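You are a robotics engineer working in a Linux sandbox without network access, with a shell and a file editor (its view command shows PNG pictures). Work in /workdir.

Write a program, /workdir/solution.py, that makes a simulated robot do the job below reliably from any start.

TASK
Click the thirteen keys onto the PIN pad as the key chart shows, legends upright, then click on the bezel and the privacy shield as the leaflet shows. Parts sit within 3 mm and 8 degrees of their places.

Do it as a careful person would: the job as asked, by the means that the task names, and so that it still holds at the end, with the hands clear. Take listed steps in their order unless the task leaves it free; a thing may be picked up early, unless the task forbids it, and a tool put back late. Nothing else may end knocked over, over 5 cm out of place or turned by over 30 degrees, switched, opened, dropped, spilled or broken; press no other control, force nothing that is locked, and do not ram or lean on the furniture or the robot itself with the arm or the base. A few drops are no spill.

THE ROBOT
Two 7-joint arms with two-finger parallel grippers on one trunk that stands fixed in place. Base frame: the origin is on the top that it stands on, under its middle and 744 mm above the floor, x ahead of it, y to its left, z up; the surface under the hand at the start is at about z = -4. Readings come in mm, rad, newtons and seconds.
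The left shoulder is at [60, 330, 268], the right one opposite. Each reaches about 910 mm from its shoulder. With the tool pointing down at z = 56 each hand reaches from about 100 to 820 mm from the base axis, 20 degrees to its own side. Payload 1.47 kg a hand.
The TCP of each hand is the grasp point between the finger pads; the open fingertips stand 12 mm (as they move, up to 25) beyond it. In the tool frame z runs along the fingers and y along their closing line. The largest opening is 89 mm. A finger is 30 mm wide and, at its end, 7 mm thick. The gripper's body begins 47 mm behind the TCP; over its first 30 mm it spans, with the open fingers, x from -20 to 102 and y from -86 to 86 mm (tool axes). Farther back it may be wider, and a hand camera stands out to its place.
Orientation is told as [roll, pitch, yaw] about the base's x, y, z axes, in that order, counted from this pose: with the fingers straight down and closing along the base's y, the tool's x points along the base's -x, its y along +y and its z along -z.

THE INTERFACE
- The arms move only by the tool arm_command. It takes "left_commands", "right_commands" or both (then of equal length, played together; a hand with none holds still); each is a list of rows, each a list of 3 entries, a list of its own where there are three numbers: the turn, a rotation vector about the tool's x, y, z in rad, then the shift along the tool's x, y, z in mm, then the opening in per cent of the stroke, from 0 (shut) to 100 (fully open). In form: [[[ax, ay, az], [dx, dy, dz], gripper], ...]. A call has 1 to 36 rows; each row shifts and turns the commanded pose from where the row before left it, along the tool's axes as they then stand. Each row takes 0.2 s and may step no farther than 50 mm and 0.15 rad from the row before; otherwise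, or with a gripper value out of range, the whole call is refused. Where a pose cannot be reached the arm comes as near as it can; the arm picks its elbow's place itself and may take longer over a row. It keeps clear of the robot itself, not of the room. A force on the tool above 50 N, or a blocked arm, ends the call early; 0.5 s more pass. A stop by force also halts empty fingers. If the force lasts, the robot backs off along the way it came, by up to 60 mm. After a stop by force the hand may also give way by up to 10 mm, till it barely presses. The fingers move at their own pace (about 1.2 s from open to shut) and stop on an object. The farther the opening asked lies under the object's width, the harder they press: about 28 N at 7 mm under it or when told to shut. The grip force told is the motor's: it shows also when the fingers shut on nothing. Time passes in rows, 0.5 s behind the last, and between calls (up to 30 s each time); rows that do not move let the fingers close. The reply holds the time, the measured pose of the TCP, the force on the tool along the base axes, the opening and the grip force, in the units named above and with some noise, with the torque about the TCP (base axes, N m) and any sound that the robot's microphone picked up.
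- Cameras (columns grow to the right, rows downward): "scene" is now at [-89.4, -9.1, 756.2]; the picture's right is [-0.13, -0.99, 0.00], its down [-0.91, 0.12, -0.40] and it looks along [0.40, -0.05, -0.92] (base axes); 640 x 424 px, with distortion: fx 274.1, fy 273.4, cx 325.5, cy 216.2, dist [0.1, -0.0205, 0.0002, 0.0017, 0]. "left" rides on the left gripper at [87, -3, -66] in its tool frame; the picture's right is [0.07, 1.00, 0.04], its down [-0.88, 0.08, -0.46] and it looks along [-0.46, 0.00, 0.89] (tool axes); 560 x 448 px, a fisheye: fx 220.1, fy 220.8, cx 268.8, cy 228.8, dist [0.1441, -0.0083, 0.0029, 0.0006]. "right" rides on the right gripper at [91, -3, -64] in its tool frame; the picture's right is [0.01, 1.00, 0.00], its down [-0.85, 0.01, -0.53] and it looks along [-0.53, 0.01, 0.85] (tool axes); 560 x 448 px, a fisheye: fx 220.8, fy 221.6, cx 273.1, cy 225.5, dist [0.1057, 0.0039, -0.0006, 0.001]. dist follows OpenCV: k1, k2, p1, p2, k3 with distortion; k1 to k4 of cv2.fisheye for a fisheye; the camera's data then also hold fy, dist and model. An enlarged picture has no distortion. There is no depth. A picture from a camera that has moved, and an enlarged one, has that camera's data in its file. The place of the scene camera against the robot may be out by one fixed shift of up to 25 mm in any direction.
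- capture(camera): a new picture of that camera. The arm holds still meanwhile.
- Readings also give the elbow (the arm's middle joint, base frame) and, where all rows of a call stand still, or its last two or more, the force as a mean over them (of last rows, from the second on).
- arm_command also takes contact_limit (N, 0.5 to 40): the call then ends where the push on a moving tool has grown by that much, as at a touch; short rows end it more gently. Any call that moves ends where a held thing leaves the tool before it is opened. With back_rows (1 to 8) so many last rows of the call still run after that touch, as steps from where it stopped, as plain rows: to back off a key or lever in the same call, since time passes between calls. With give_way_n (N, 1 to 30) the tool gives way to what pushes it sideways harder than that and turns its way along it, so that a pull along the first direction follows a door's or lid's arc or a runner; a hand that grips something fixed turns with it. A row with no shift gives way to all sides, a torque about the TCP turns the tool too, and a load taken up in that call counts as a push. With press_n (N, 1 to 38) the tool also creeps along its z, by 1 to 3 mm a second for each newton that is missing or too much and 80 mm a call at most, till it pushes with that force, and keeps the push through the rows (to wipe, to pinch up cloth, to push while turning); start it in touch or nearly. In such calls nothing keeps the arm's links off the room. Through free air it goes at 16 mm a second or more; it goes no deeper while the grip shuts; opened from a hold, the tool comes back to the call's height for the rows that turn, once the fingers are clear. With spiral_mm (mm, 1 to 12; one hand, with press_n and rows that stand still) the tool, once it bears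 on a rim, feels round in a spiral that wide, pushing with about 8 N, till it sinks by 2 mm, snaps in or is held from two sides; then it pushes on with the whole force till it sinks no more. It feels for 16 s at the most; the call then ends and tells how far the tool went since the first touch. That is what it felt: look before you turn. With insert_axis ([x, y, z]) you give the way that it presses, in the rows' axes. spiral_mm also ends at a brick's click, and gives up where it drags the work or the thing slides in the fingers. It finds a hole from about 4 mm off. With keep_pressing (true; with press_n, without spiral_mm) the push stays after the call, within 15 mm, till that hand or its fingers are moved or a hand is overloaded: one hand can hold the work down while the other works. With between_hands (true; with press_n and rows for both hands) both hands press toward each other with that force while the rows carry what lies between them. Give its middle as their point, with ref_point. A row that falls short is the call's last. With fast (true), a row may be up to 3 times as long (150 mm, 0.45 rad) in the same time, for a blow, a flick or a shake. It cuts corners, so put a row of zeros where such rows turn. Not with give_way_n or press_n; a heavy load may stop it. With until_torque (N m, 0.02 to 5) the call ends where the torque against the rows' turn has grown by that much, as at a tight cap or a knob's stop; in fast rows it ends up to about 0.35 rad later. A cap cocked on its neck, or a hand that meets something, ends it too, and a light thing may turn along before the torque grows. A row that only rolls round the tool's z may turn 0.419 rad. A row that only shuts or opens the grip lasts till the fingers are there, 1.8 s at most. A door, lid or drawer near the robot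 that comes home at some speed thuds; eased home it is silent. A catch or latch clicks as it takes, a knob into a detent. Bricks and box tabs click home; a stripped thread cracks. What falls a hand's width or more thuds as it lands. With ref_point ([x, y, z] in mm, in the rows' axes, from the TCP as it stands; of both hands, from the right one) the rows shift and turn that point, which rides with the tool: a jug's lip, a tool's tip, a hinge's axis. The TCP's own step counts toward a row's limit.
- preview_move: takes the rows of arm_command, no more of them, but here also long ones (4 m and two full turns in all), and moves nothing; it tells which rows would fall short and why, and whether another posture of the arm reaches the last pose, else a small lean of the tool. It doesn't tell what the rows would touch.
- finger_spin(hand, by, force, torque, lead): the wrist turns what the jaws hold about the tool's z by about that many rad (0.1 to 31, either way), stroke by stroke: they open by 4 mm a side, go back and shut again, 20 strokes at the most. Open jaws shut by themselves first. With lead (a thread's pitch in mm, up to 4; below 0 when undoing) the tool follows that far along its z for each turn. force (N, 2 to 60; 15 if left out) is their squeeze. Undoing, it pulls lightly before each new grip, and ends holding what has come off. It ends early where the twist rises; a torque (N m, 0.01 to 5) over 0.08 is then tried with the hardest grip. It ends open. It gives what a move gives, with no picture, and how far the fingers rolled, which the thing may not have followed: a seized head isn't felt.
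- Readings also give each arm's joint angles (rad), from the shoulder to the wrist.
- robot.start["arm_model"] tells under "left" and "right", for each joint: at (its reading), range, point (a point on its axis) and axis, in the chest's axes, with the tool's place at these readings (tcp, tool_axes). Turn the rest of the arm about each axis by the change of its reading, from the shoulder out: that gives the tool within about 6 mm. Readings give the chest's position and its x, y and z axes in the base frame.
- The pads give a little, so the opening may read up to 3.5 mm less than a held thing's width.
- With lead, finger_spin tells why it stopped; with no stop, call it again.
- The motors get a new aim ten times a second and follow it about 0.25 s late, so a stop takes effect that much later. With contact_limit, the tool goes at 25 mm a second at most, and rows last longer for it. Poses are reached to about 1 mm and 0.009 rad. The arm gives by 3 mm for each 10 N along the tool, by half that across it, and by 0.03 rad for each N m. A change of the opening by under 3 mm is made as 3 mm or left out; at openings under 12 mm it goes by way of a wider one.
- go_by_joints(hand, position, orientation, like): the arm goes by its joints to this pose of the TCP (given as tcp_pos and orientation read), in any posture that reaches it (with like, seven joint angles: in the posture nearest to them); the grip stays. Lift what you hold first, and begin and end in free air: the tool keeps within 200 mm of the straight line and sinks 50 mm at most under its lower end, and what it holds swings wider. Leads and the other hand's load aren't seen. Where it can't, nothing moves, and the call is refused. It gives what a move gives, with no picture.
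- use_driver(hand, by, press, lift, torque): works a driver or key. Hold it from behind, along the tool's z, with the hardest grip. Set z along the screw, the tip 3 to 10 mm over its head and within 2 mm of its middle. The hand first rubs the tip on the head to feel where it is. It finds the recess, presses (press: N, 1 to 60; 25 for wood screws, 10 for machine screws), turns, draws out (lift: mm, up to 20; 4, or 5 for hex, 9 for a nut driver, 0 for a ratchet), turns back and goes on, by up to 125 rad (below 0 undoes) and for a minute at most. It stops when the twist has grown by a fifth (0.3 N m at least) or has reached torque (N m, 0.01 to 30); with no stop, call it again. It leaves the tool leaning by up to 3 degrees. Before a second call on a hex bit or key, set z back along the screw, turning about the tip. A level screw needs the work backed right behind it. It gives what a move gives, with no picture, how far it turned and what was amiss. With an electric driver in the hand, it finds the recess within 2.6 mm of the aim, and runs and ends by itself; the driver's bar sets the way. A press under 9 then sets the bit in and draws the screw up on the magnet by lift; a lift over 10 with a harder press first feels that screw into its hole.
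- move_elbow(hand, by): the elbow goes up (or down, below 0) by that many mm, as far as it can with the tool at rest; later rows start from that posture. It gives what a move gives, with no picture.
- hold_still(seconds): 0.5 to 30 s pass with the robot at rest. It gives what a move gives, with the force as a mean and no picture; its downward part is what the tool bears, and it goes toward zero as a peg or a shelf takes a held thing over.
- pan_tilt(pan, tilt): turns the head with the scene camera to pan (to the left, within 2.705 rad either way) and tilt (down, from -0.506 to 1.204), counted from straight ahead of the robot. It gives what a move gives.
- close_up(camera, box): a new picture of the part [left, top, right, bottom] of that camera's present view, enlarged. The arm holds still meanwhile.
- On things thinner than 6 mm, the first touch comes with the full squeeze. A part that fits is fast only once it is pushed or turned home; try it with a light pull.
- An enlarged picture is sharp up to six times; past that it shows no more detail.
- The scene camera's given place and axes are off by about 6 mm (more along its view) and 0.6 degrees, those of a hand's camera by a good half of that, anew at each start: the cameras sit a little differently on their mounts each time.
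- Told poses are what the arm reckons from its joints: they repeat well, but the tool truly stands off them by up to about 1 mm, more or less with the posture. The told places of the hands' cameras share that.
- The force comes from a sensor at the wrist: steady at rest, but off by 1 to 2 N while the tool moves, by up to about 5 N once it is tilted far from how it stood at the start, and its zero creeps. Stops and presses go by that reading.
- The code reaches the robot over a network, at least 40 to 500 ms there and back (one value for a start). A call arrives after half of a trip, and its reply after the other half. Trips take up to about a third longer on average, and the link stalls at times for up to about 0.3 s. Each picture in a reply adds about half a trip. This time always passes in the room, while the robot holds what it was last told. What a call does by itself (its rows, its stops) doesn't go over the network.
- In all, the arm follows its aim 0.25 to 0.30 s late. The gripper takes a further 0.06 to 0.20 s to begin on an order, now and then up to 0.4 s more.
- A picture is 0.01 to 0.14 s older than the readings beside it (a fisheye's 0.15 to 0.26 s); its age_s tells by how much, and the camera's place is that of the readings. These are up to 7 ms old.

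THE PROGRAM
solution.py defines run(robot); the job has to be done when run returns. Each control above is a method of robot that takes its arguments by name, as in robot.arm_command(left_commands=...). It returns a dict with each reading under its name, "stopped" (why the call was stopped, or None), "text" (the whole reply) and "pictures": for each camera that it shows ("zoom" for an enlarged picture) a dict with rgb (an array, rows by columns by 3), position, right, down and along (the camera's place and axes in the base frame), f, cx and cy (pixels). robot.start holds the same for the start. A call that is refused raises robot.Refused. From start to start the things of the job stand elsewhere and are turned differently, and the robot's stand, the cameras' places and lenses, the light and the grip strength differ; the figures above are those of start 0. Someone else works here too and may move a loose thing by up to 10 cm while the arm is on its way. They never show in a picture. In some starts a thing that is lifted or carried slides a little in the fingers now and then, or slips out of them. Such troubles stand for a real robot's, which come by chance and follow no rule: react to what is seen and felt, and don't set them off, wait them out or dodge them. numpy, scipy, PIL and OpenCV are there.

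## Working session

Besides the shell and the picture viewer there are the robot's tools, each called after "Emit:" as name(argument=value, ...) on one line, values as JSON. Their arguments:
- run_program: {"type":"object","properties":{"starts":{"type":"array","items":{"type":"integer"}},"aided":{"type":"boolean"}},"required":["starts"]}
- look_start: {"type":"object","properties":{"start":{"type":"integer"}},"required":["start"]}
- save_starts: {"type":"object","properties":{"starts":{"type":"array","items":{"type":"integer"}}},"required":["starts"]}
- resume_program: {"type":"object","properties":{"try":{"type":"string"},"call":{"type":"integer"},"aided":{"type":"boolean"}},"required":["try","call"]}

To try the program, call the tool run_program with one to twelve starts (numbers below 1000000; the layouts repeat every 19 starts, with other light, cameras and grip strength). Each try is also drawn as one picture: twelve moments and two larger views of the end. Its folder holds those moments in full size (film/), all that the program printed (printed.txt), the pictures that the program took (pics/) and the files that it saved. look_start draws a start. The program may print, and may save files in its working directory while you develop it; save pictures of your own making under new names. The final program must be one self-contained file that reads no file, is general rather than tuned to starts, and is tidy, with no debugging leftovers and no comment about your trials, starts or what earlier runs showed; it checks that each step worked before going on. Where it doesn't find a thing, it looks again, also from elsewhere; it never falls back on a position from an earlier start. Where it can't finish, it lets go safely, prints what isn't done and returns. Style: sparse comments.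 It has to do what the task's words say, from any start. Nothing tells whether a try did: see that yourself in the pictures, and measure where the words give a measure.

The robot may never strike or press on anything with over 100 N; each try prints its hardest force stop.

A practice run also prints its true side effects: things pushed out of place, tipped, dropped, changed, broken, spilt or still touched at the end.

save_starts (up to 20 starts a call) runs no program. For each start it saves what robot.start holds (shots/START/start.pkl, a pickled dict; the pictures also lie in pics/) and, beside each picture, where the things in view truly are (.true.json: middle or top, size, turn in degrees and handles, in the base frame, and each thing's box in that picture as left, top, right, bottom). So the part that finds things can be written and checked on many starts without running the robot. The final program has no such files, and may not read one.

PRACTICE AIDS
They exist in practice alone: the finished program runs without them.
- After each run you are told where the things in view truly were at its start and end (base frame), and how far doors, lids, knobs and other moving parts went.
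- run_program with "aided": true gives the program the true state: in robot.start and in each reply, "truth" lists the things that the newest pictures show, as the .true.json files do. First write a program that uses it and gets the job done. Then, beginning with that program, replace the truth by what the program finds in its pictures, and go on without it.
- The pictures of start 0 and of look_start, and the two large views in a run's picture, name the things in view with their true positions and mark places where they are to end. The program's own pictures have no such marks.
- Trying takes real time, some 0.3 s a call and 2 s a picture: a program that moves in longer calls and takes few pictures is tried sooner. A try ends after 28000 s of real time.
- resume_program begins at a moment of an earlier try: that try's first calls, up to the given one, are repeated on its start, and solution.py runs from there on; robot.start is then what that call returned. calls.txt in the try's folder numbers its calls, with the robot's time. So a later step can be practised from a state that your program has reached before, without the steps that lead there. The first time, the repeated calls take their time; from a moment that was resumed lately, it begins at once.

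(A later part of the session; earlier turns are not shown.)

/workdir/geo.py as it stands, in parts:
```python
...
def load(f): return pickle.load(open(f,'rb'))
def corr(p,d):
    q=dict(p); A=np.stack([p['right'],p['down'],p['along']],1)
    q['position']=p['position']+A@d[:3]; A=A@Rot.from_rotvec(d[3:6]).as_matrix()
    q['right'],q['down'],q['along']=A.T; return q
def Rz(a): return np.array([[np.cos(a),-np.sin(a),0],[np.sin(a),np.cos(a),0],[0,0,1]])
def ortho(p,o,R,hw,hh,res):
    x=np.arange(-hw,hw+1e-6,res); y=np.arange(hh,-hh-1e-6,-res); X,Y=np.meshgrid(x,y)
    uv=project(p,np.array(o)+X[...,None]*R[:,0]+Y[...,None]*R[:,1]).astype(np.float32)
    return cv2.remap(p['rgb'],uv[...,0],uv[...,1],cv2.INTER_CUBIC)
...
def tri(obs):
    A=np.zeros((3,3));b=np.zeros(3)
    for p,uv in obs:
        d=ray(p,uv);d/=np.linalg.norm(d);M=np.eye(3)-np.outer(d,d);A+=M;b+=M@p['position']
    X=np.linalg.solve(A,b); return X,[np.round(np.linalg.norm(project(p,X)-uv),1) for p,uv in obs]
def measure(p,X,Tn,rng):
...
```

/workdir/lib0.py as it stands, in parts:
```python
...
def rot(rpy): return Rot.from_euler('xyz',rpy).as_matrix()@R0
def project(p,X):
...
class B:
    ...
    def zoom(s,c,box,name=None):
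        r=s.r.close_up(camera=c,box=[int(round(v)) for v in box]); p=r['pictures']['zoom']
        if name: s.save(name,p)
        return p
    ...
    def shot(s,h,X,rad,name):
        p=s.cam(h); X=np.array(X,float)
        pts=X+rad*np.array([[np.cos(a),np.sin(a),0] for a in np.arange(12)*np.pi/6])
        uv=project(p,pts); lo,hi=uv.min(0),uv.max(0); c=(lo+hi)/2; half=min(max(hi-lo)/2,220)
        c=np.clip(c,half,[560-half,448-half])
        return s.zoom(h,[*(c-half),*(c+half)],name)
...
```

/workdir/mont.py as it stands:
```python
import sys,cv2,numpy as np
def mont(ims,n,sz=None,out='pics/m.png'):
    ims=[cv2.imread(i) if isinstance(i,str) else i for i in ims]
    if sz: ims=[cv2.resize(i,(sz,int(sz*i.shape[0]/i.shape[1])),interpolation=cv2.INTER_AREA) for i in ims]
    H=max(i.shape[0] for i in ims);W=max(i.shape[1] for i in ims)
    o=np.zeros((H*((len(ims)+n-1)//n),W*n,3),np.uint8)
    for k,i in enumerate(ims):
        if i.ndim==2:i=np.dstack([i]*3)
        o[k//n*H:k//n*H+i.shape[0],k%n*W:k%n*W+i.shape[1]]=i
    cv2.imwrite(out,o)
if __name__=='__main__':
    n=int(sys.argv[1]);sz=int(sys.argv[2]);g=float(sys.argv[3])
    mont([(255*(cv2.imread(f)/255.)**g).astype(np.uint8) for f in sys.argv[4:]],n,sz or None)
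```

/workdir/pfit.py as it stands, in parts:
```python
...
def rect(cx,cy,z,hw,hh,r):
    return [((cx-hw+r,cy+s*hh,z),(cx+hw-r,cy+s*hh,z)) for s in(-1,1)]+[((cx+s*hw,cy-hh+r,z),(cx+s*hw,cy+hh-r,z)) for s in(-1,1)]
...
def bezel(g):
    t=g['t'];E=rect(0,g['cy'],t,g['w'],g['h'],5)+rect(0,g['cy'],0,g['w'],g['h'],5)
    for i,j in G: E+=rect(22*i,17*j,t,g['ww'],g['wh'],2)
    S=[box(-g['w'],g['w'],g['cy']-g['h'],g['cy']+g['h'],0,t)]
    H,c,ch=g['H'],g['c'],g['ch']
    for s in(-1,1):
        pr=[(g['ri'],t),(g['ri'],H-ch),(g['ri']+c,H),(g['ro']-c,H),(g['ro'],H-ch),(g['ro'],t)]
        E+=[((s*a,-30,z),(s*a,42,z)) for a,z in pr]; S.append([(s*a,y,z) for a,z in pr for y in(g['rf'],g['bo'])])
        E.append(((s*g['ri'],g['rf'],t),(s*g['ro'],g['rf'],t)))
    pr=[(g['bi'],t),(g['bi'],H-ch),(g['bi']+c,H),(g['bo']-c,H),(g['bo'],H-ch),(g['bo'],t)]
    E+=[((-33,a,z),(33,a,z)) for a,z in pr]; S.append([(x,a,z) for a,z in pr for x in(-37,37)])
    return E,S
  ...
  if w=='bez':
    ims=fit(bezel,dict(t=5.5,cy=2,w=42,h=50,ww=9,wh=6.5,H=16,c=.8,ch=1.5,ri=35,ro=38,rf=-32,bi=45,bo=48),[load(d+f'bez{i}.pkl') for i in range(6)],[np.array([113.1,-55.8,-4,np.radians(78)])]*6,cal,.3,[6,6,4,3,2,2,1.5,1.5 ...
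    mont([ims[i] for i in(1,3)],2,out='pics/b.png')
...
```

View /workdir/pics/m.png

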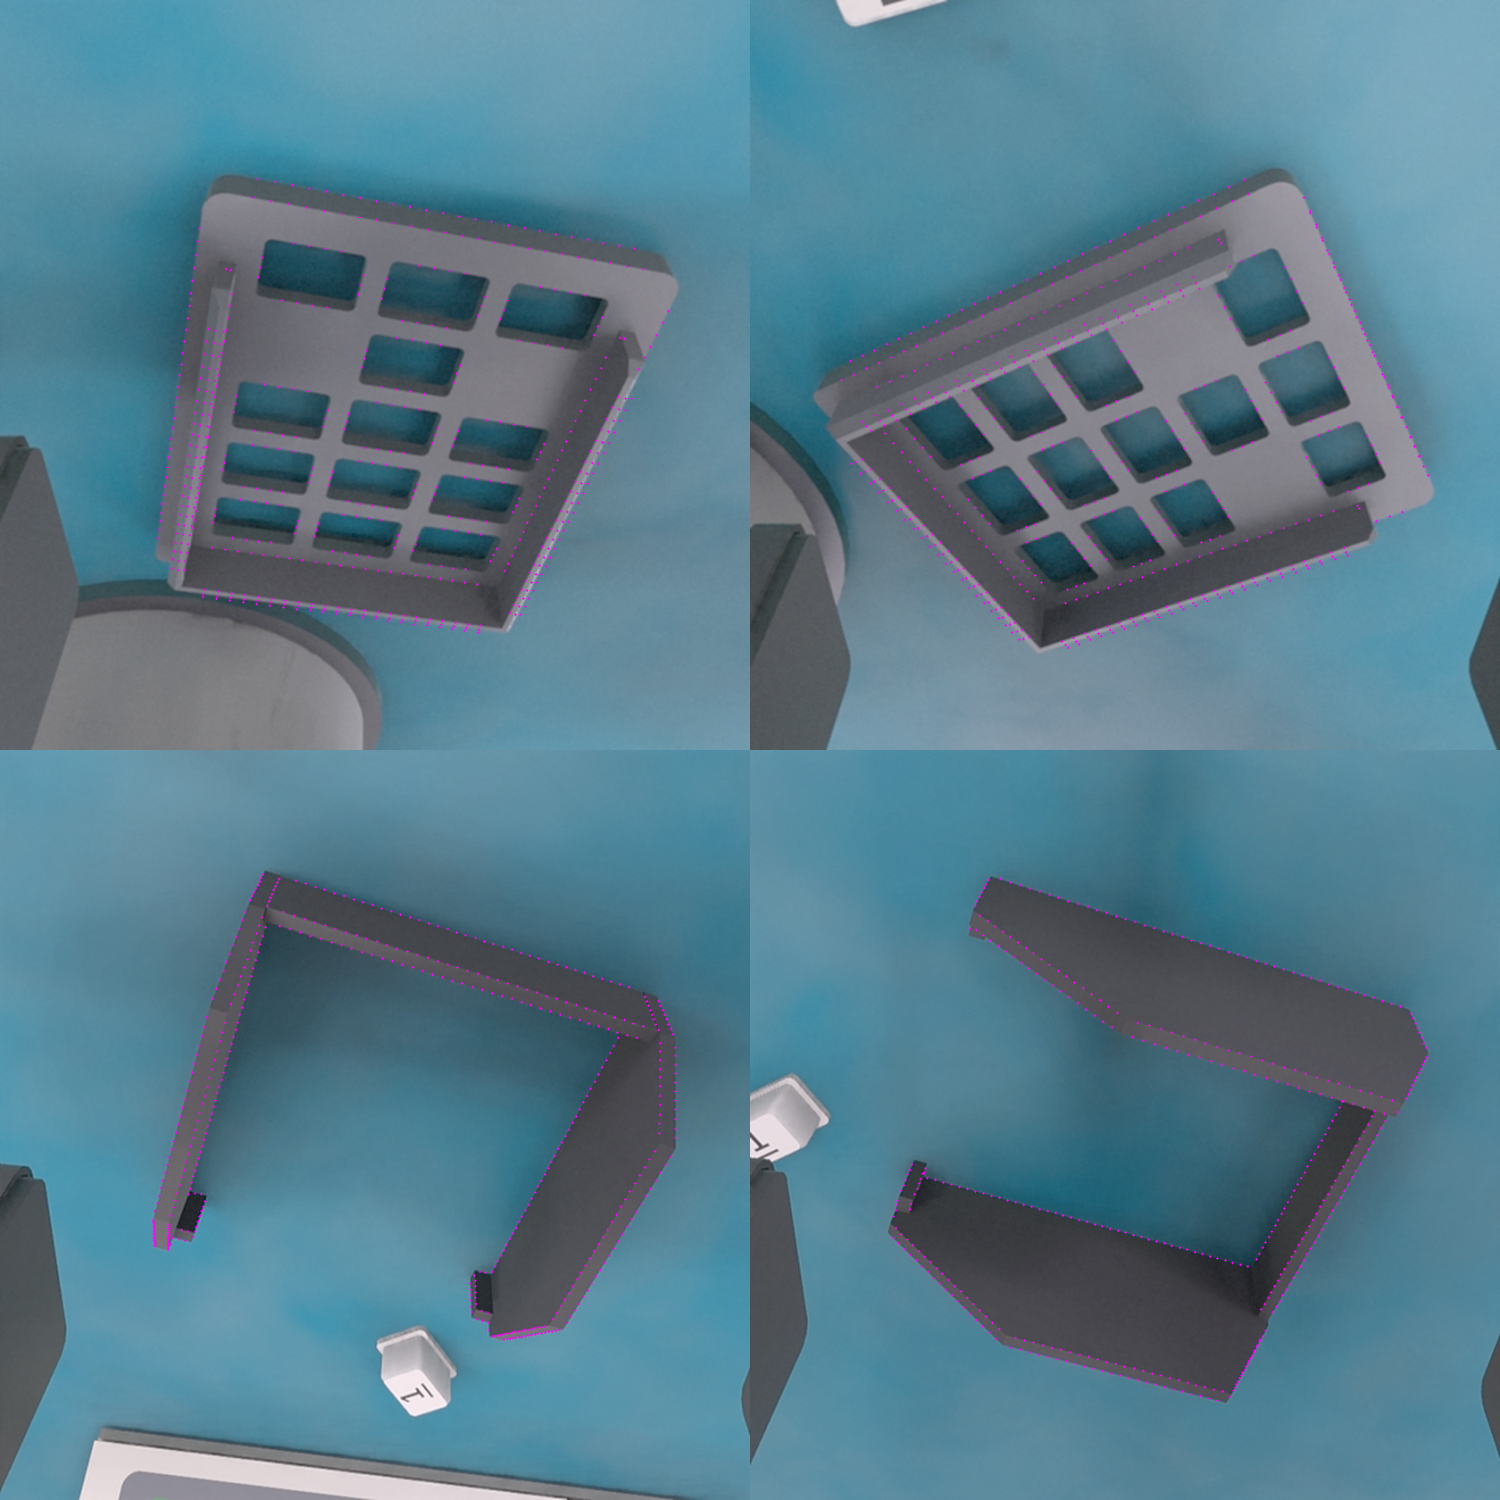

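```bash
cd /workdir; cat > pf2.py <<'E'
from pfit import *
P=[corr(load(d+f'bez{i}.pkl'),cal) for i in range(6)]
E=rect(0,2,6,42,50,5)
for i,j in G:E+=rect(22*i,17*j,6,8.9,6.4,2)
E=np.array(E,float);fr=np.linspace(.1,.9,5)[:,None,None];X=(E[:,0]+fr*(E[:,1]-E[:,0])).reshape(-1,3);T=np.tile(E[:,1]-E[:,0],(5,1));T/=np.linalg.norm(T,axis=1,keepdims=True)
R=Rz(np.radians(77.2));o=np.array([113.1,-55.6,-4.6]);Q=[]
for p in P:
    x=np.zeros(6)
    for rng in(6,4,3,2,2):
        m,n,ok=measure(corr(p,x),X@R.T+o,T@R.T,rng)
        s=least_squares(lambda x:np.r_[((project(corr(p,x),X@R.T+o)-m)*n).sum(1)[ok],x[:3]*.3,x[3:]*100],x,loss='cauchy',f_scale=rng/6,x_scale='jac');x=s.x
    print(x.round(3),np.median(abs(s.fun)));Q.append(corr(p,x))
def grid(im,step):
    im=(255*(im[...,::-1]/255.)**.6).astype(np.uint8)
    for k in range(0,im.shape[0],step): im[k,::4]=(255,0,255) if k%(5*step) else (0,0,255); im[::4,k]=(255,0,255) if k%(5*step) else (0,0,255)
    return im
def Tr(name,obs):
    X,e=tri([(Q[i],np.array(uv)%560) for i,uv in obs.items()]);print(name,(R.T@(X-o)).round(1),[float(a) for a in e])
Tr('rim top corner A',{0:(367,538),1:(938,468),2:(1405,491),3:(218,1043)})
ims=[grid(ortho(Q[1],o+R@[-36,-32.3,10],R[:,[0,2,1]],12.5,12.5,.05),20),grid(ortho(Q[1],o+R@[36,-48,5],R[:,[0,2,1]],12.5,12.5,.05),20),
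grid(ortho(Q[3],o+R@[42,-36,10],R[:,[1,2,0]],12.5,12.5,.05),20),grid(ortho(Q[0],o+R@[36,-36,6],R,12.5,12.5,.05),20),grid(ortho(Q[5],o+R@[-36,46,6],R,12.5,12.5,.05),20),grid(ortho(Q[5],o+R@[36,46,6],R,12.5,12.5,.05),20)]
mont(ims,3,out='pics/a.png')
E
python3 pf2.py; python3 mont.py 1 1500 1 pics/a.png pics/k.png; python3 -c "
import cv2;im=cv2.imread('/workdir/pics/m.png');cv2.imwrite('/workdir/pics/m.png',im[:1430])"
```

```text
[-0.171  0.017 -0.337  0.001 -0.003 -0.003] 0.1011524777048389
[ 1.026 -0.844 -0.154 -0.002 -0.002 -0.001] 0.0677179883002234
[ 0.817 -0.082 -0.09  -0.001 -0.001 -0.   ] 0.05493597527067841
[ 0.778 -0.641 -0.161  0.    -0.001 -0.003] 0.049083136149988604
[ 0.111 -0.398 -0.492  0.003  0.    -0.003] 0.08447473358786556
[ 0.029 -0.548 -0.296 -0.001 -0.    -0.002] 0.09489937894935917
rim top corner A [-10.4  12.6  48.3] [74.1, 68.6, 75.2, 60.3]
```

View /workdir/pics/m.png

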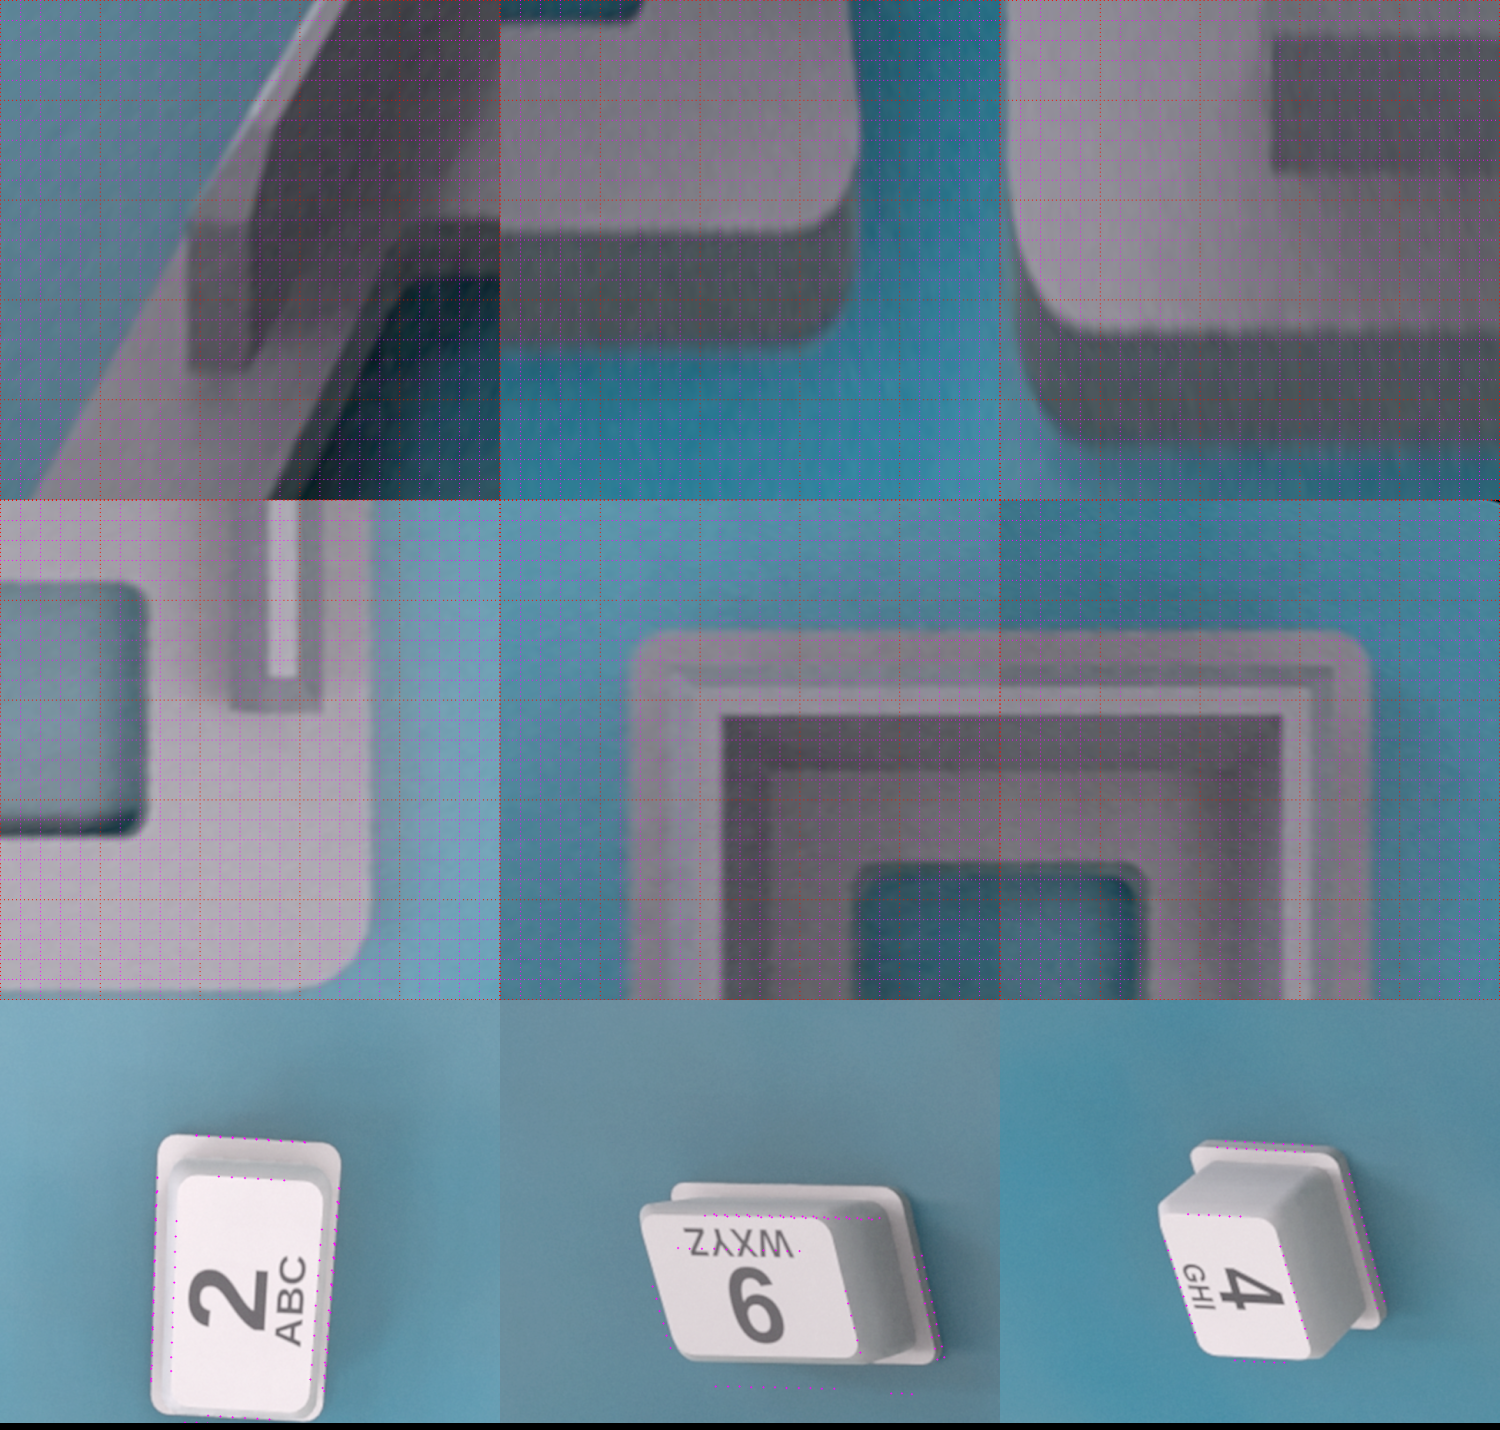

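```bash
cd /workdir; sed -i "s/+rect(0,g\['cy'\],0,g\['w'\],g\['h'\],5)/+rect(0,g['cy'],g['z0'],g['w'],g['h'],5)/; s/dict(t=5.5,cy=2,w=42,h=50,ww=9,wh=6.5,H=16,c=.8,ch=1.5,ri=35,ro=38,rf=-32,bi=45,bo=48)/dict(t=6,z0=.5,cy=2,w=42,h=50,ww=8.9,wh=6.4,H=16,c=.8,ch=3,ri=35,ro=38,rf=-34.7,bi=44,bo=47)/; s/np.array(\[113.1,-55.8,-4,np.radians(78)\])/np.array([113.1,-55.6,-4.6,np.radians(77.2)])/" pfit.py; python3 pfit.py bez; python3 mont.py 1 1400 1 pics/b.png
```

```text
0.104 {'t': 6.42, 'z0': 0.43, 'cy': 1.99, 'w': 42.06, 'h': 50.05, 'ww': 8.92, 'wh': 6.42, 'H': 15.53, 'c': 1.03, 'ch': 3.64, 'ri': 34.93, 'ro': 37.51, 'rf': -34.05, 'bi': 44.97, 'bo': 47.22} [-1.569 -5.084  2.629  0.002 -0.01   0.015 -0.057  0.018 -0.477 -0.   ]
```

View /workdir/pics/m.png

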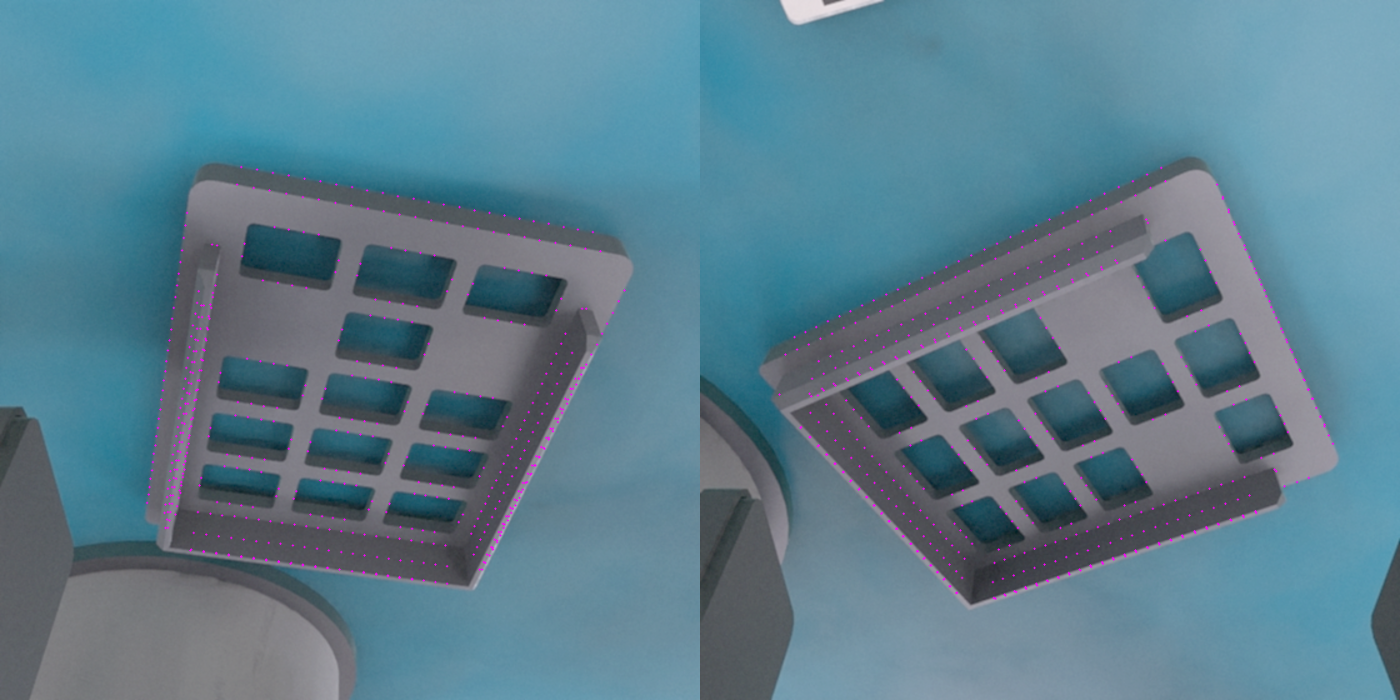

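```bash
cd /workdir; cat lib0.py > solution.py; cat >> solution.py <<'E'
def run(robot):
    b=B(robot); d=np.radians; Z=[0,0,0]
    T={t['name'].split()[-2]:t for t in robot.start['truth']}
    C={}
    def show(h,tag):
        r=b.last; print(tag,r[h+'_tcp_pos'],r[h+'_orientation'],'F',r[h+'_force'],'g',r[h+'_finger_gap'],r[h+'_finger_force'],'q',np.round(r[h+'_joint angles'],2).tolist(),'el',r[h+'_elbow'],r['t'],(r['stopped'] or '')[:60],[l for l in r['text'].split('\n') if not l.startswith(('left','right','t:','chest','head','stopped','truth'))])
    def go(h,pos,yaw,g,step=45,tag='go',extra=0,**kw):
        p0,y0=C[h]; pos=np.array(pos,float); n=int(max(1,np.ceil(np.linalg.norm(pos-p0)/step),np.ceil(abs(yaw-y0)/.145)))
        rows=[[[0,0,-(yaw-y0)/n],(rot([0,0,y0+(yaw-y0)*i/n]).T@(pos-p0)/n).tolist(),g] for i in range(n)]+[[Z,Z,g]]*extra
        for i in range(0,len(rows),36): b.last=robot.arm_command(**{h+'_commands':rows[i:i+36]},**kw)
        if b.last['stopped'] or 'press_n' in kw: pos[2]=b.last[h+'_tcp_pos'][2]
        C[h]=(pos,yaw); show(h,tag)
    def joints(h,pos,yaw):
        s=1 if h=='right' else -1; az=np.arctan2(pos[1]+s*330,pos[0]-60)
        b.last=robot.go_by_joints(hand=h,position=pos,orientation=[0,0,float(np.arctan2(np.sin(yaw),np.cos(yaw)))],like=[s*az,-.2,0,2.3,0,1,s*(az-yaw)-np.pi]); C[h]=(np.array(pos,float),yaw); show(h,'joints')
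    h='left'
    joints(h,[400,200,240],d(90))
    for n in['six','seven','zero']:
        c=T[n]['centre']; go(h,[c[0]-0,c[1]+89,95],d(90),100); b.shot(h,c,22,'key_'+n)
    go(h,[290,330,95],d(90),30); go(h,[290,330,35],d(90),30); go(h,[290,330,95],d(180),30); go(h,[380,400,35],d(180),30); go(h,[380,400,95],d(180),30);go(h,[320,0,100],d(180),30);go(h,[290,330,95],d(90),30)
    go(h,[420,330,450],d(90),30)
    h='right'
    joints(h,[400,-200,240],d(-90))
    c=T['five']['centre']; go(h,[c[0]+20,c[1]-89,95],d(-90),100); b.shot(h,c,22,'key_five')
    P=np.array([315.42,-3.18,26.2]); py=d(-94.42); ex=np.array([np.cos(py),np.sin(py),0]); ey=np.array([-np.sin(py),np.cos(py),0])
    for n,(i,j),pick,rel in[('two',(0,2),-243+0,0),('four',(-1,1),-93,-90),('nine',(1,0),-91,0),('eight',(0,0),-203,0)]:
        c=np.array(T[n]['centre']); g=26 if rel==0 else 32
        go(h,[c[0],c[1],100],d(pick),g); go(h,[c[0],c[1],48],d(pick),g); b.shot(h,c,22,n+'_hover')
        go(h,[c[0],c[1],28.3],d(pick),g,step=4,contact_limit=5)
        go(h,[c[0],c[1],28.3],d(pick),0,tag='close'); b.zoom(h,[235,220,325,310],n+'_held')
        go(h,[c[0],c[1],80],d(pick),0)
        q=P+22*i*ex+17*j*ey; y=py+d(rel)
        go(h,[q[0],q[1],80],y,0); go(h,[q[0],q[1],72],y,0); b.zoom(h,[205,170,355,320],n+'_over')
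        go(h,[q[0],q[1],56],y,0,step=.7,contact_limit=6,tag='insert'); b.zoom(h,[235,220,325,310],n+'_in')
        z=C[h][0][2]
        go(h,[q[0],q[1],z],y,g,tag='open'); go(h,[q[0],q[1],75],y,g); b.shot(h,q+[0,0,8],22,n+'_loose')
        go(h,[q[0],q[1],75],y,0); go(h,[q[0],q[1],58],y,0,step=.7,contact_limit=3,tag='touch')
        for f in(5,10,18,26,34): go(h,C[h][0],y,0,extra=4,press_n=f,tag=f'press{f}')
        go(h,[q[0],q[1],75],y,0); go(h,[q[0],q[1],58],y,0,step=.7,contact_limit=3,tag='touch')
        go(h,[q[0],q[1],100],y,g); b.shot(h,q+[0,0,8],30,n+'_done')
E
```

```text
(no output)
```

Emit:
run_program(starts=[0], aided=true)

```text
start 0: the program ran to its end; ended at 213 s after 122 calls; force stops 0; side effects: pressed on wallx+ with the arm or base; picture: runs/005_start0/film.png
truly, at the start (base frame, mm): number one key middle [470.0, 181.0, 2.0], turned -147.0 degrees; number two key middle [368.0, -236.0, 2.0], turned 117.0 degrees; number three key middle [300.0, 130.0, 2.0], turned 169.0 degrees; number four key middle [382.0, -155.0, 2.0], turned -3.0 degrees; number five key middle [167.0, 273.0, 2.0], turned -23.0 degrees; number six key middle [189.0, 121.0, 2.0], turned 24.0 degrees; number seven key middle [143.0, 38.0, 2.0], turned 155.0 degrees; number eight key middle [210.0, -154.0, 2.0], turned 157.0 degrees; number nine key middle [296.0, -123.0, 2.0], turned -91.0 degrees; number zero key middle [261.0, 119.0, 2.0], turned 125.0 degrees; cancel key middle [289.0, 179.0, 2.0], turned 89.0 degrees; clear key middle [313.0, -330.0, 2.0], turned -87.0 degrees; enter key middle [177.0, -179.0, 2.0], turned -154.0 degrees; key bezel middle [111.0, -56.0, 4.0], turned 78.0 degrees; privacy shield middle [389.0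, 170.0, 14.0], turned 76.0 degrees; key chart middle [613.0, 193.0, 129.0], turned -93.0 degrees
truly, at the end (base frame, mm): number one key middle [470.0, 181.0, 2.0], turned -147.0 degrees; number two key middle [349.0, -5.0, 33.0], turned -95.0 degrees; number three key middle [300.0, 130.0, 2.0], turned 169.0 degrees; number four key middle [334.0, 18.0, 33.0], turned -94.0 degrees; number five key middle [167.0, 273.0, 2.0], turned -23.0 degrees; number six key middle [189.0, 121.0, 2.0], turned 24.0 degrees; number seven key middle [143.0, 38.0, 2.0], turned 155.0 degrees; number eight key middle [315.0, -3.0, 33.0], turned -94.0 degrees; number nine key middle [314.0, -25.0, 33.0], turned -94.0 degrees; number zero key middle [261.0, 119.0, 2.0], turned 125.0 degrees; cancel key middle [289.0, 179.0, 2.0], turned 89.0 degrees; clear key middle [313.0, -330.0, 2.0], turned -87.0 degrees; enter key middle [177.0, -179.0, 2.0], turned -154.0 degrees; key bezel middle [111.0, -56.0, 4.0], turned 78.0 degrees; privacy shield middle [389.0, 170.0, 14.0], turned 76.0 degrees; pin pad leaflet middle [590.0, -222.0, 129.0], turned -97.0 degrees
se, trunk or arm so far: 186 N', 'stops so far: 1']
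go [315.0, -3.6, 74.8] [0.0, 0.0, -1.647] F [-0.2, -1.0, 0.2] g 0.0 21.8 q [0.52, 0.09, 0.38, 2.44, -0.06, 0.62, -0.54] el [115.0, -276.2, 556.1] 194.6  ['hardest press of base, trunk or arm so far: 186 N', 'stops so far: 1']
touch [314.8, -3.1, 64.0] [0.0, 0.0, -1.647] F [-0.3, -0.6, 1.0] g 0.0 22.5 q [0.53, 0.12, 0.38, 2.44, -0.08, 0.59, -0.52] el [122.2, -270.9, 552.9] 199.4 stopped in row 20 (right hand): the force on the tool change ['hardest press of base, trunk or arm so far: 186 N', 'stops so far: 1']
press5 [315.1, -3.2, 63.8] [0.002, 0.002, -1.647] F [-1.4, -0.5, 4.5] g 0.0 21.4 q [0.53, 0.12, 0.38, 2.44, -0.08, 0.58, -0.53] el [122.2, -270.9, 552.9] 201.3  ['hardest press of base, trunk or arm so far: 186 N', 'stops so far: 1']
press10 [315.0, -3.0, 63.0] [0.0, -0.003, -1.648] F [-2.1, -3.3, 8.0] g 0.0 22.1 q [0.53, 0.12, 0.37, 2.44, -0.09, 0.59, -0.52] el [124.0, -271.0, 553.0] 203.1  ['heard: snap', 'hardest press of base, trunk or arm so far: 186 N', 'stops so far: 1']
press18 [315.1, -3.0, 62.8] [0.002, -0.003, -1.648] F [-4.8, -4.9, 16.9] g 0.0 22.2 q [0.53, 0.13, 0.38, 2.44, -0.09, 0.59, -0.52] el [123.9, -270.0, 553.0] 204.9  ['hardest press of base, trunk or arm so far: 186 N', 'stops so far: 1']
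press26 [315.2, -2.8, 62.7] [0.002, -0.005, -1.648] F [-7.6, -8.1, 26.2] g 0.0 22.0 q [0.53, 0.13, 0.37, 2.44, -0.09, 0.59, -0.52] el [123.9, -270.0, 553.0] 206.8  ['hardest press of base, trunk or arm so far: 186 N', 'stops so far: 1']
press34 [315.2, -2.8, 62.6] [0.002, -0.007, -1.647] F [-9.9, -11.2, 34.0] g 0.0 22.0 q [0.53, 0.13, 0.37, 2.44, -0.09, 0.59, -0.52] el [124.0, -270.1, 552.0] 208.7  ['hardest press of base, trunk or arm so far: 186 N', 'stops so far: 1']
go [315.1, -3.2, 63.0] [0.0, 0.0, -1.648] F [-1.1, -1.8, 5.7] g 0.0 22.0 q [0.52, 0.12, 0.38, 2.44, -0.08, 0.58, -0.52] el [123.2, -271.0, 553.0] 209.8  ['hardest press of base, trunk or arm so far: 186 N', 'stops so far: 1']
touch [315.2, -3.2, 63.1] [0.0, 0.0, -1.648] F [0.2, -0.3, 1.0] g 0.0 21.9 q [0.52, 0.12, 0.38, 2.44, -0.08, 0.58, -0.52] el [123.2, -271.0, 553.0] 211.2 stopped in row 3 (right hand): the force on the tool changed ['hardest press of base, trunk or arm so far: 186 N', 'stops so far: 1']
go [314.6, -3.3, 99.7] [0.0, 0.0, -1.648] F [0.2, -0.3, -0.2] g 22.8 0.1 q [0.52, 0.02, 0.39, 2.42, -0.02, 0.7, -0.57] el [98.1, -285.0, 559.9] 212.8  ['hardest press of base, trunk or arm so far: 186 N', 'stops so far: 1']
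```

```bash
cd /workdir; d=runs/005_start0; head -14 $d/printed.txt | cut -c1-230; tail -n +15 $d/printed.txt | grep -v '^go\|^open' | sed 's/ el \[[^]]*\]//' | awk '/^press/{sub(/ q \[[^]]*\]/,"")}1' | cut -c1-220; python3 mont.py 6 300 0.8 $(for n in two four eight; do for s in hover held over in loose done; do echo $d/${n}_$s.png; done; done)
```

```text
joints [399.9, 200.1, 240.0] [-0.002, -0.002, 1.571] F [0.2, 0.1, -0.2] g 88.8 0.1 q [0.36, -0.37, 0.0, 2.37, -0.0, 1.13, -1.2] el [7.9, 350.0, 560.0] 2.4  []
go [208.5, 209.0, 109.1] [-0.016, 0.002, 1.579] F [1.0, 0.0, 1.3] g 88.8 0.0 q [0.99, -1.05, -0.4, 3.12, -0.41, 1.07, -0.57] el [-48.9, 535.0, 454.9] 6.3 stopped in row 6 (left hand): the arm was blocked (forearm o ['the left fore
go [161.7, 126.0, 92.9] [-0.014, -0.005, 1.576] F [0.1, 0.1, -0.1] g 88.8 0.0 q [1.3, -0.7, -0.23, 3.04, -0.23, 0.8, -0.28] el [31.2, 476.9, 525.2] 8.5  ['the left forearm leant on something, up to 54 N', 'hardest press of base, t
go [279.6, 208.4, 94.9] [-0.01, 0.0, 1.578] F [-0.4, -0.1, -0.1] g 88.8 0.0 q [0.98, -0.65, -0.57, 2.96, -0.48, 0.8, -0.71] el [5.1, 462.9, 529.0] 10.6  ['hardest press of base, trunk or arm so far: 186 N', 'stops so far: 1']
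go [307.1, 330.9, 95.2] [-0.012, 0.004, 1.574] F [0.2, -0.2, -0.3] g 26.8 0.1 q [0.67, -0.78, -0.81, 2.95, -0.7, 0.9, -1.07] el [-57.0, 471.0, 502.9] 12.6  ['hardest press of base, trunk or arm so far: 186 N', 'stops so far: 1']
go [309.0, 330.4, 35.5] [-0.012, -0.003, 1.573] F [0.7, 0.2, 0.0] g 26.8 0.0 q [0.75, -0.45, -0.98, 2.99, -0.78, 0.54, -1.05] el [16.0, 430.0, 545.0] 13.9  ['hardest press of base, trunk or arm so far: 186 N', 'stops so far: 1']
go [307.7, 330.4, 96.5] [-0.002, 0.016, -3.137] F [0.6, 0.1, 0.3] g 26.8 0.0 q [0.42, -0.66, -0.51, 2.98, -0.44, 0.79, 0.32] el [-61.1, 410.9, 527.1] 17.0  ['hardest press of base, trunk or arm so far: 186 N', 'stops so far: 1']
go [398.4, 401.0, 37.9] [-0.002, 0.016, -3.135] F [0.2, 0.0, -0.2] g 26.8 0.1 q [0.68, -0.01, -0.88, 2.71, -0.01, 0.42, -0.19] el [109.9, 342.1, 561.1] 18.8  ['hardest press of base, trunk or arm so far: 186 N', 'stops so far: 1']
go [396.4, 401.2, 96.9] [-0.002, 0.017, -3.133] F [-0.1, 0.1, -0.4] g 26.8 0.1 q [0.57, -0.28, -0.81, 2.67, -0.32, 0.67, 0.04] el [40.8, 386.9, 559.9] 20.0  ['hardest press of base, trunk or arm so far: 186 N', 'stops so far: 1']
go [340.3, 1.8, 101.5] [0.0, 0.016, -3.135] F [0.1, 0.3, -0.2] g 26.8 0.1 q [1.02, 0.06, -0.15, 2.37, -0.0, 0.7, 0.88] el [104.1, 274.1, 557.0] 23.4  ['hardest press of base, trunk or arm so far: 186 N', 'stops so far: 1']
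go [307.9, 330.5, 95.5] [-0.019, 0.002, 1.577] F [0.1, 0.1, 0.0] g 26.8 0.1 q [0.64, -0.76, -0.77, 2.96, -0.67, 0.88, -1.08] el [-57.9, 463.1, 506.0] 27.2  ['hardest press of base, trunk or arm so far: 186 N', 'stops so far: 1']
go [430.9, 332.1, 451.9] [-0.016, 0.0, 1.578] F [-0.1, -0.2, -0.2] g 26.8 0.0 q [0.91, -0.4, -0.65, 1.69, -0.25, 1.76, -1.32] el [38.0, 409.8, 553.9] 30.6  ['hardest press of base, trunk or arm so far: 186 N', 'stops so far: 1']
joints [400.3, -200.2, 239.7] [-0.002, 0.003, -1.573] F [0.2, -0.2, 0.1] g 88.8 0.0 q [0.37, -0.36, -0.0, 2.37, 0.0, 1.14, -1.21] el [9.1, -349.9, 561.2] 33.1  ['hardest press of base, trunk or arm so far: 186 N', 'stops so far: 1
go [187.4, 184.0, 94.6] [0.0, 0.0, -1.571] F [0.1, -0.3, 0.3] g 88.8 0.0 q [0.86, 0.41, 0.5, 1.97, -0.26, 0.83, -0.06] el [144.0, -192.9, 517.9] 37.0  ['hardest press of base, trunk or arm so far: 186 N', 'stops so far: 1']
close [367.2, -236.1, 29.4] [-0.001, -0.002, 2.042] F [-0.2, -0.6, 0.3] g 12.0 27.9 q [0.18, -0.04, 0.12, 2.78, 0.02, 0.39, 1.38] 48.2  ['hardest press of base, trunk or arm so far: 186 N', 'stops so far: 1']
insert [349.3, -5.3, 60.5] [0.002, -0.002, -1.649] F [1.0, 1.9, -1.5] g 12.0 28.2 q [0.54, 0.18, 0.3, 2.37, -0.1, 0.6, -0.57] 61.3 stopped in row 22 (right hand): the force on the tool change ['heard: snap', 'hardest pre
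touch [348.4, -6.0, 63.0] [0.002, -0.002, -1.649] F [0.0, -0.4, 0.5] g 0.0 21.7 q [0.54, 0.18, 0.3, 2.37, -0.1, 0.6, -0.58] 71.3 stopped in row 21 (right hand): the force on the tool change ['hardest press of base, trunk
press5 [348.5, -6.0, 62.9] [0.002, -0.002, -1.649] F [-1.4, -2.2, 4.9] g 0.0 21.9 73.2  ['hardest press of base, trunk or arm so far: 186 N', 'stops so far: 1']
press10 [348.6, -5.9, 62.8] [0.002, -0.003, -1.649] F [-3.1, -4.2, 9.8] g 0.0 22.3 75.0  ['hardest press of base, trunk or arm so far: 186 N', 'stops so far: 1']
press18 [348.7, -5.9, 62.6] [0.002, -0.003, -1.649] F [-6.0, -7.5, 18.8] g 0.0 22.5 76.9  ['hardest press of base, trunk or arm so far: 186 N', 'stops so far: 1']
press26 [348.8, -5.8, 62.5] [0.001, -0.005, -1.649] F [-8.6, -10.3, 26.1] g 0.0 22.3 78.7  ['hardest press of base, trunk or arm so far: 186 N', 'stops so far: 1']
press34 [349.1, -5.9, 62.4] [0.001, -0.005, -1.649] F [-11.2, -13.2, 33.5] g 0.0 22.2 80.5  ['hardest press of base, trunk or arm so far: 186 N', 'stops so far: 1']
touch [349.3, -5.6, 62.6] [0.0, 0.002, -1.651] F [-0.2, -1.0, 1.4] g 0.0 22.4 q [0.53, 0.18, 0.3, 2.37, -0.09, 0.6, -0.58] 82.9 stopped in row 3 (right hand): the force on the tool changed ['hardest press of base, trunk 
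close [381.8, -154.5, 28.5] [0.002, 0.002, -1.625] F [0.0, -0.7, 0.0] g 16.8 27.9 q [0.34, 0.09, 0.15, 2.63, -0.03, 0.42, -1.0] 92.4  ['hardest press of base, trunk or arm so far: 186 N', 'stops so far: 1']
insert [334.4, 18.3, 63.0] [0.0, 0.0, 3.07] F [0.5, 1.9, 0.0] g 16.8 27.4 q [0.58, 0.2, 0.32, 2.34, -0.11, 0.61, 1.05] 104.4 stopped in row 19 (right hand): the force on the tool change ['hardest press of base, trunk or 
touch [334.0, 17.6, 63.9] [0.0, 0.0, 3.061] F [0.3, -0.9, 1.1] g 0.0 22.1 q [0.58, 0.2, 0.32, 2.34, -0.1, 0.62, 1.06] 114.3 stopped in row 20 (right hand): the force on the tool change ['hardest press of base, trunk or a
press5 [334.2, 17.6, 63.7] [-0.002, 0.0, 3.063] F [-0.7, -0.5, 4.6] g 0.0 22.1 116.1  ['hardest press of base, trunk or arm so far: 186 N', 'stops so far: 1']
press10 [334.0, 17.6, 62.6] [0.0, 0.0, 3.061] F [-3.1, -4.8, 11.9] g 0.0 21.9 117.9  ['heard: snap', 'hardest press of base, trunk or arm so far: 186 N', 'stops so far: 1']
press18 [334.0, 17.6, 62.5] [-0.002, 0.0, 3.063] F [-4.8, -5.7, 17.8] g 0.0 22.3 119.8  ['hardest press of base, trunk or arm so far: 186 N', 'stops so far: 1']
press26 [334.0, 17.7, 62.4] [0.0, 0.0, 3.063] F [-7.0, -8.6, 25.0] g 0.0 22.6 121.6  ['hardest press of base, trunk or arm so far: 186 N', 'stops so far: 1']
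press34 [334.0, 17.8, 62.3] [0.002, 0.0, 3.063] F [-10.0, -12.4, 34.5] g 0.0 21.8 123.5  ['hardest press of base, trunk or arm so far: 186 N', 'stops so far: 1']
touch [334.0, 17.6, 62.9] [-0.002, 0.0, 3.061] F [0.3, -0.3, 1.1] g 0.0 21.6 q [0.58, 0.2, 0.32, 2.34, -0.11, 0.61, 1.06] 125.9 stopped in row 3 (right hand): the force on the tool changed ['hardest press of base, trunk 
close [295.5, -123.4, 28.6] [0.001, 0.0, -1.587] F [0.3, -0.8, 0.3] g 12.0 27.4 q [0.56, -0.06, 0.17, 2.81, 0.02, 0.39, -0.85] 136.0  ['hardest press of base, trunk or arm so far: 186 N', 'stops so far: 1']
insert [313.8, -25.2, 61.0] [0.0, -0.004, -1.644] F [0.8, -1.1, 1.3] g 12.0 28.1 q [0.61, 0.07, 0.26, 2.51, -0.04, 0.56, -0.59] 145.6 stopped in row 20 (right hand): the force on the tool change ['hardest press of base, 
touch [313.5, -25.4, 64.0] [0.0, -0.004, -1.644] F [-0.4, -0.5, 1.2] g 0.0 21.7 q [0.61, 0.06, 0.27, 2.51, -0.04, 0.57, -0.59] 155.5 stopped in row 19 (right hand): the force on the tool change ['hardest press of base, t
press5 [313.8, -25.4, 63.8] [0.0, -0.004, -1.644] F [-1.0, -1.9, 4.9] g 0.0 22.2 157.3  ['hardest press of base, trunk or arm so far: 186 N', 'stops so far: 1']
press10 [313.5, -25.5, 62.3] [0.0, -0.004, -1.644] F [-3.1, -4.0, 10.3] g 0.0 22.2 159.1  ['heard: snap', 'hardest press of base, trunk or arm so far: 186 N', 'stops so far: 1']
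press18 [313.5, -25.5, 62.1] [0.001, -0.004, -1.646] F [-3.7, -7.1, 17.3] g 0.0 22.1 160.9  ['hardest press of base, trunk or arm so far: 186 N', 'stops so far: 1']
press26 [313.6, -25.4, 62.0] [0.001, -0.005, -1.646] F [-6.0, -9.9, 24.9] g 0.0 21.6 162.8  ['hardest press of base, trunk or arm so far: 186 N', 'stops so far: 1']
press34 [313.6, -25.4, 61.9] [0.002, -0.007, -1.646] F [-9.0, -13.3, 34.5] g 0.0 22.1 164.7  ['hardest press of base, trunk or arm so far: 186 N', 'stops so far: 1']
touch [313.5, -25.5, 62.5] [0.0, 0.001, -1.646] F [0.1, -0.8, 0.9] g 0.0 21.6 q [0.6, 0.07, 0.27, 2.51, -0.03, 0.56, -0.6] 167.3 stopped in row 4 (right hand): the force on the tool changed ['hardest press of base, trunk
close [209.1, -154.7, 28.8] [0.0, -0.004, 2.742] F [-0.1, -0.7, 0.2] g 12.0 27.9 q [0.48, -0.37, 0.54, 3.07, 0.47, 0.44, 0.96] 177.9  ['hardest press of base, trunk or arm so far: 186 N', 'stops so far: 1']
insert [315.2, -3.4, 62.4] [0.0, 0.0, -1.647] F [0.2, -0.1, 0.5] g 12.0 27.6 q [0.53, 0.12, 0.37, 2.44, -0.08, 0.58, -0.52] 189.6 stopped in row 19 (right hand): the force on the tool change ['hardest press of base, trun
touch [314.8, -3.1, 64.0] [0.0, 0.0, -1.647] F [-0.3, -0.6, 1.0] g 0.0 22.5 q [0.53, 0.12, 0.38, 2.44, -0.08, 0.59, -0.52] 199.4 stopped in row 20 (right hand): the force on the tool change ['hardest press of base, trunk
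press5 [315.1, -3.2, 63.8] [0.002, 0.002, -1.647] F [-1.4, -0.5, 4.5] g 0.0 21.4 201.3  ['hardest press of base, trunk or arm so far: 186 N', 'stops so far: 1']
press10 [315.0, -3.0, 63.0] [0.0, -0.003, -1.648] F [-2.1, -3.3, 8.0] g 0.0 22.1 203.1  ['heard: snap', 'hardest press of base, trunk or arm so far: 186 N', 'stops so far: 1']
press18 [315.1, -3.0, 62.8] [0.002, -0.003, -1.648] F [-4.8, -4.9, 16.9] g 0.0 22.2 204.9  ['hardest press of base, trunk or arm so far: 186 N', 'stops so far: 1']
press26 [315.2, -2.8, 62.7] [0.002, -0.005, -1.648] F [-7.6, -8.1, 26.2] g 0.0 22.0 206.8  ['hardest press of base, trunk or arm so far: 186 N', 'stops so far: 1']
press34 [315.2, -2.8, 62.6] [0.002, -0.007, -1.647] F [-9.9, -11.2, 34.0] g 0.0 22.0 208.7  ['hardest press of base, trunk or arm so far: 186 N', 'stops so far: 1']
touch [315.2, -3.2, 63.1] [0.0, 0.0, -1.648] F [0.2, -0.3, 1.0] g 0.0 21.9 q [0.52, 0.12, 0.38, 2.44, -0.08, 0.58, -0.52] 211.2 stopped in row 3 (right hand): the force on the tool changed ['hardest press of base, trunk 
```

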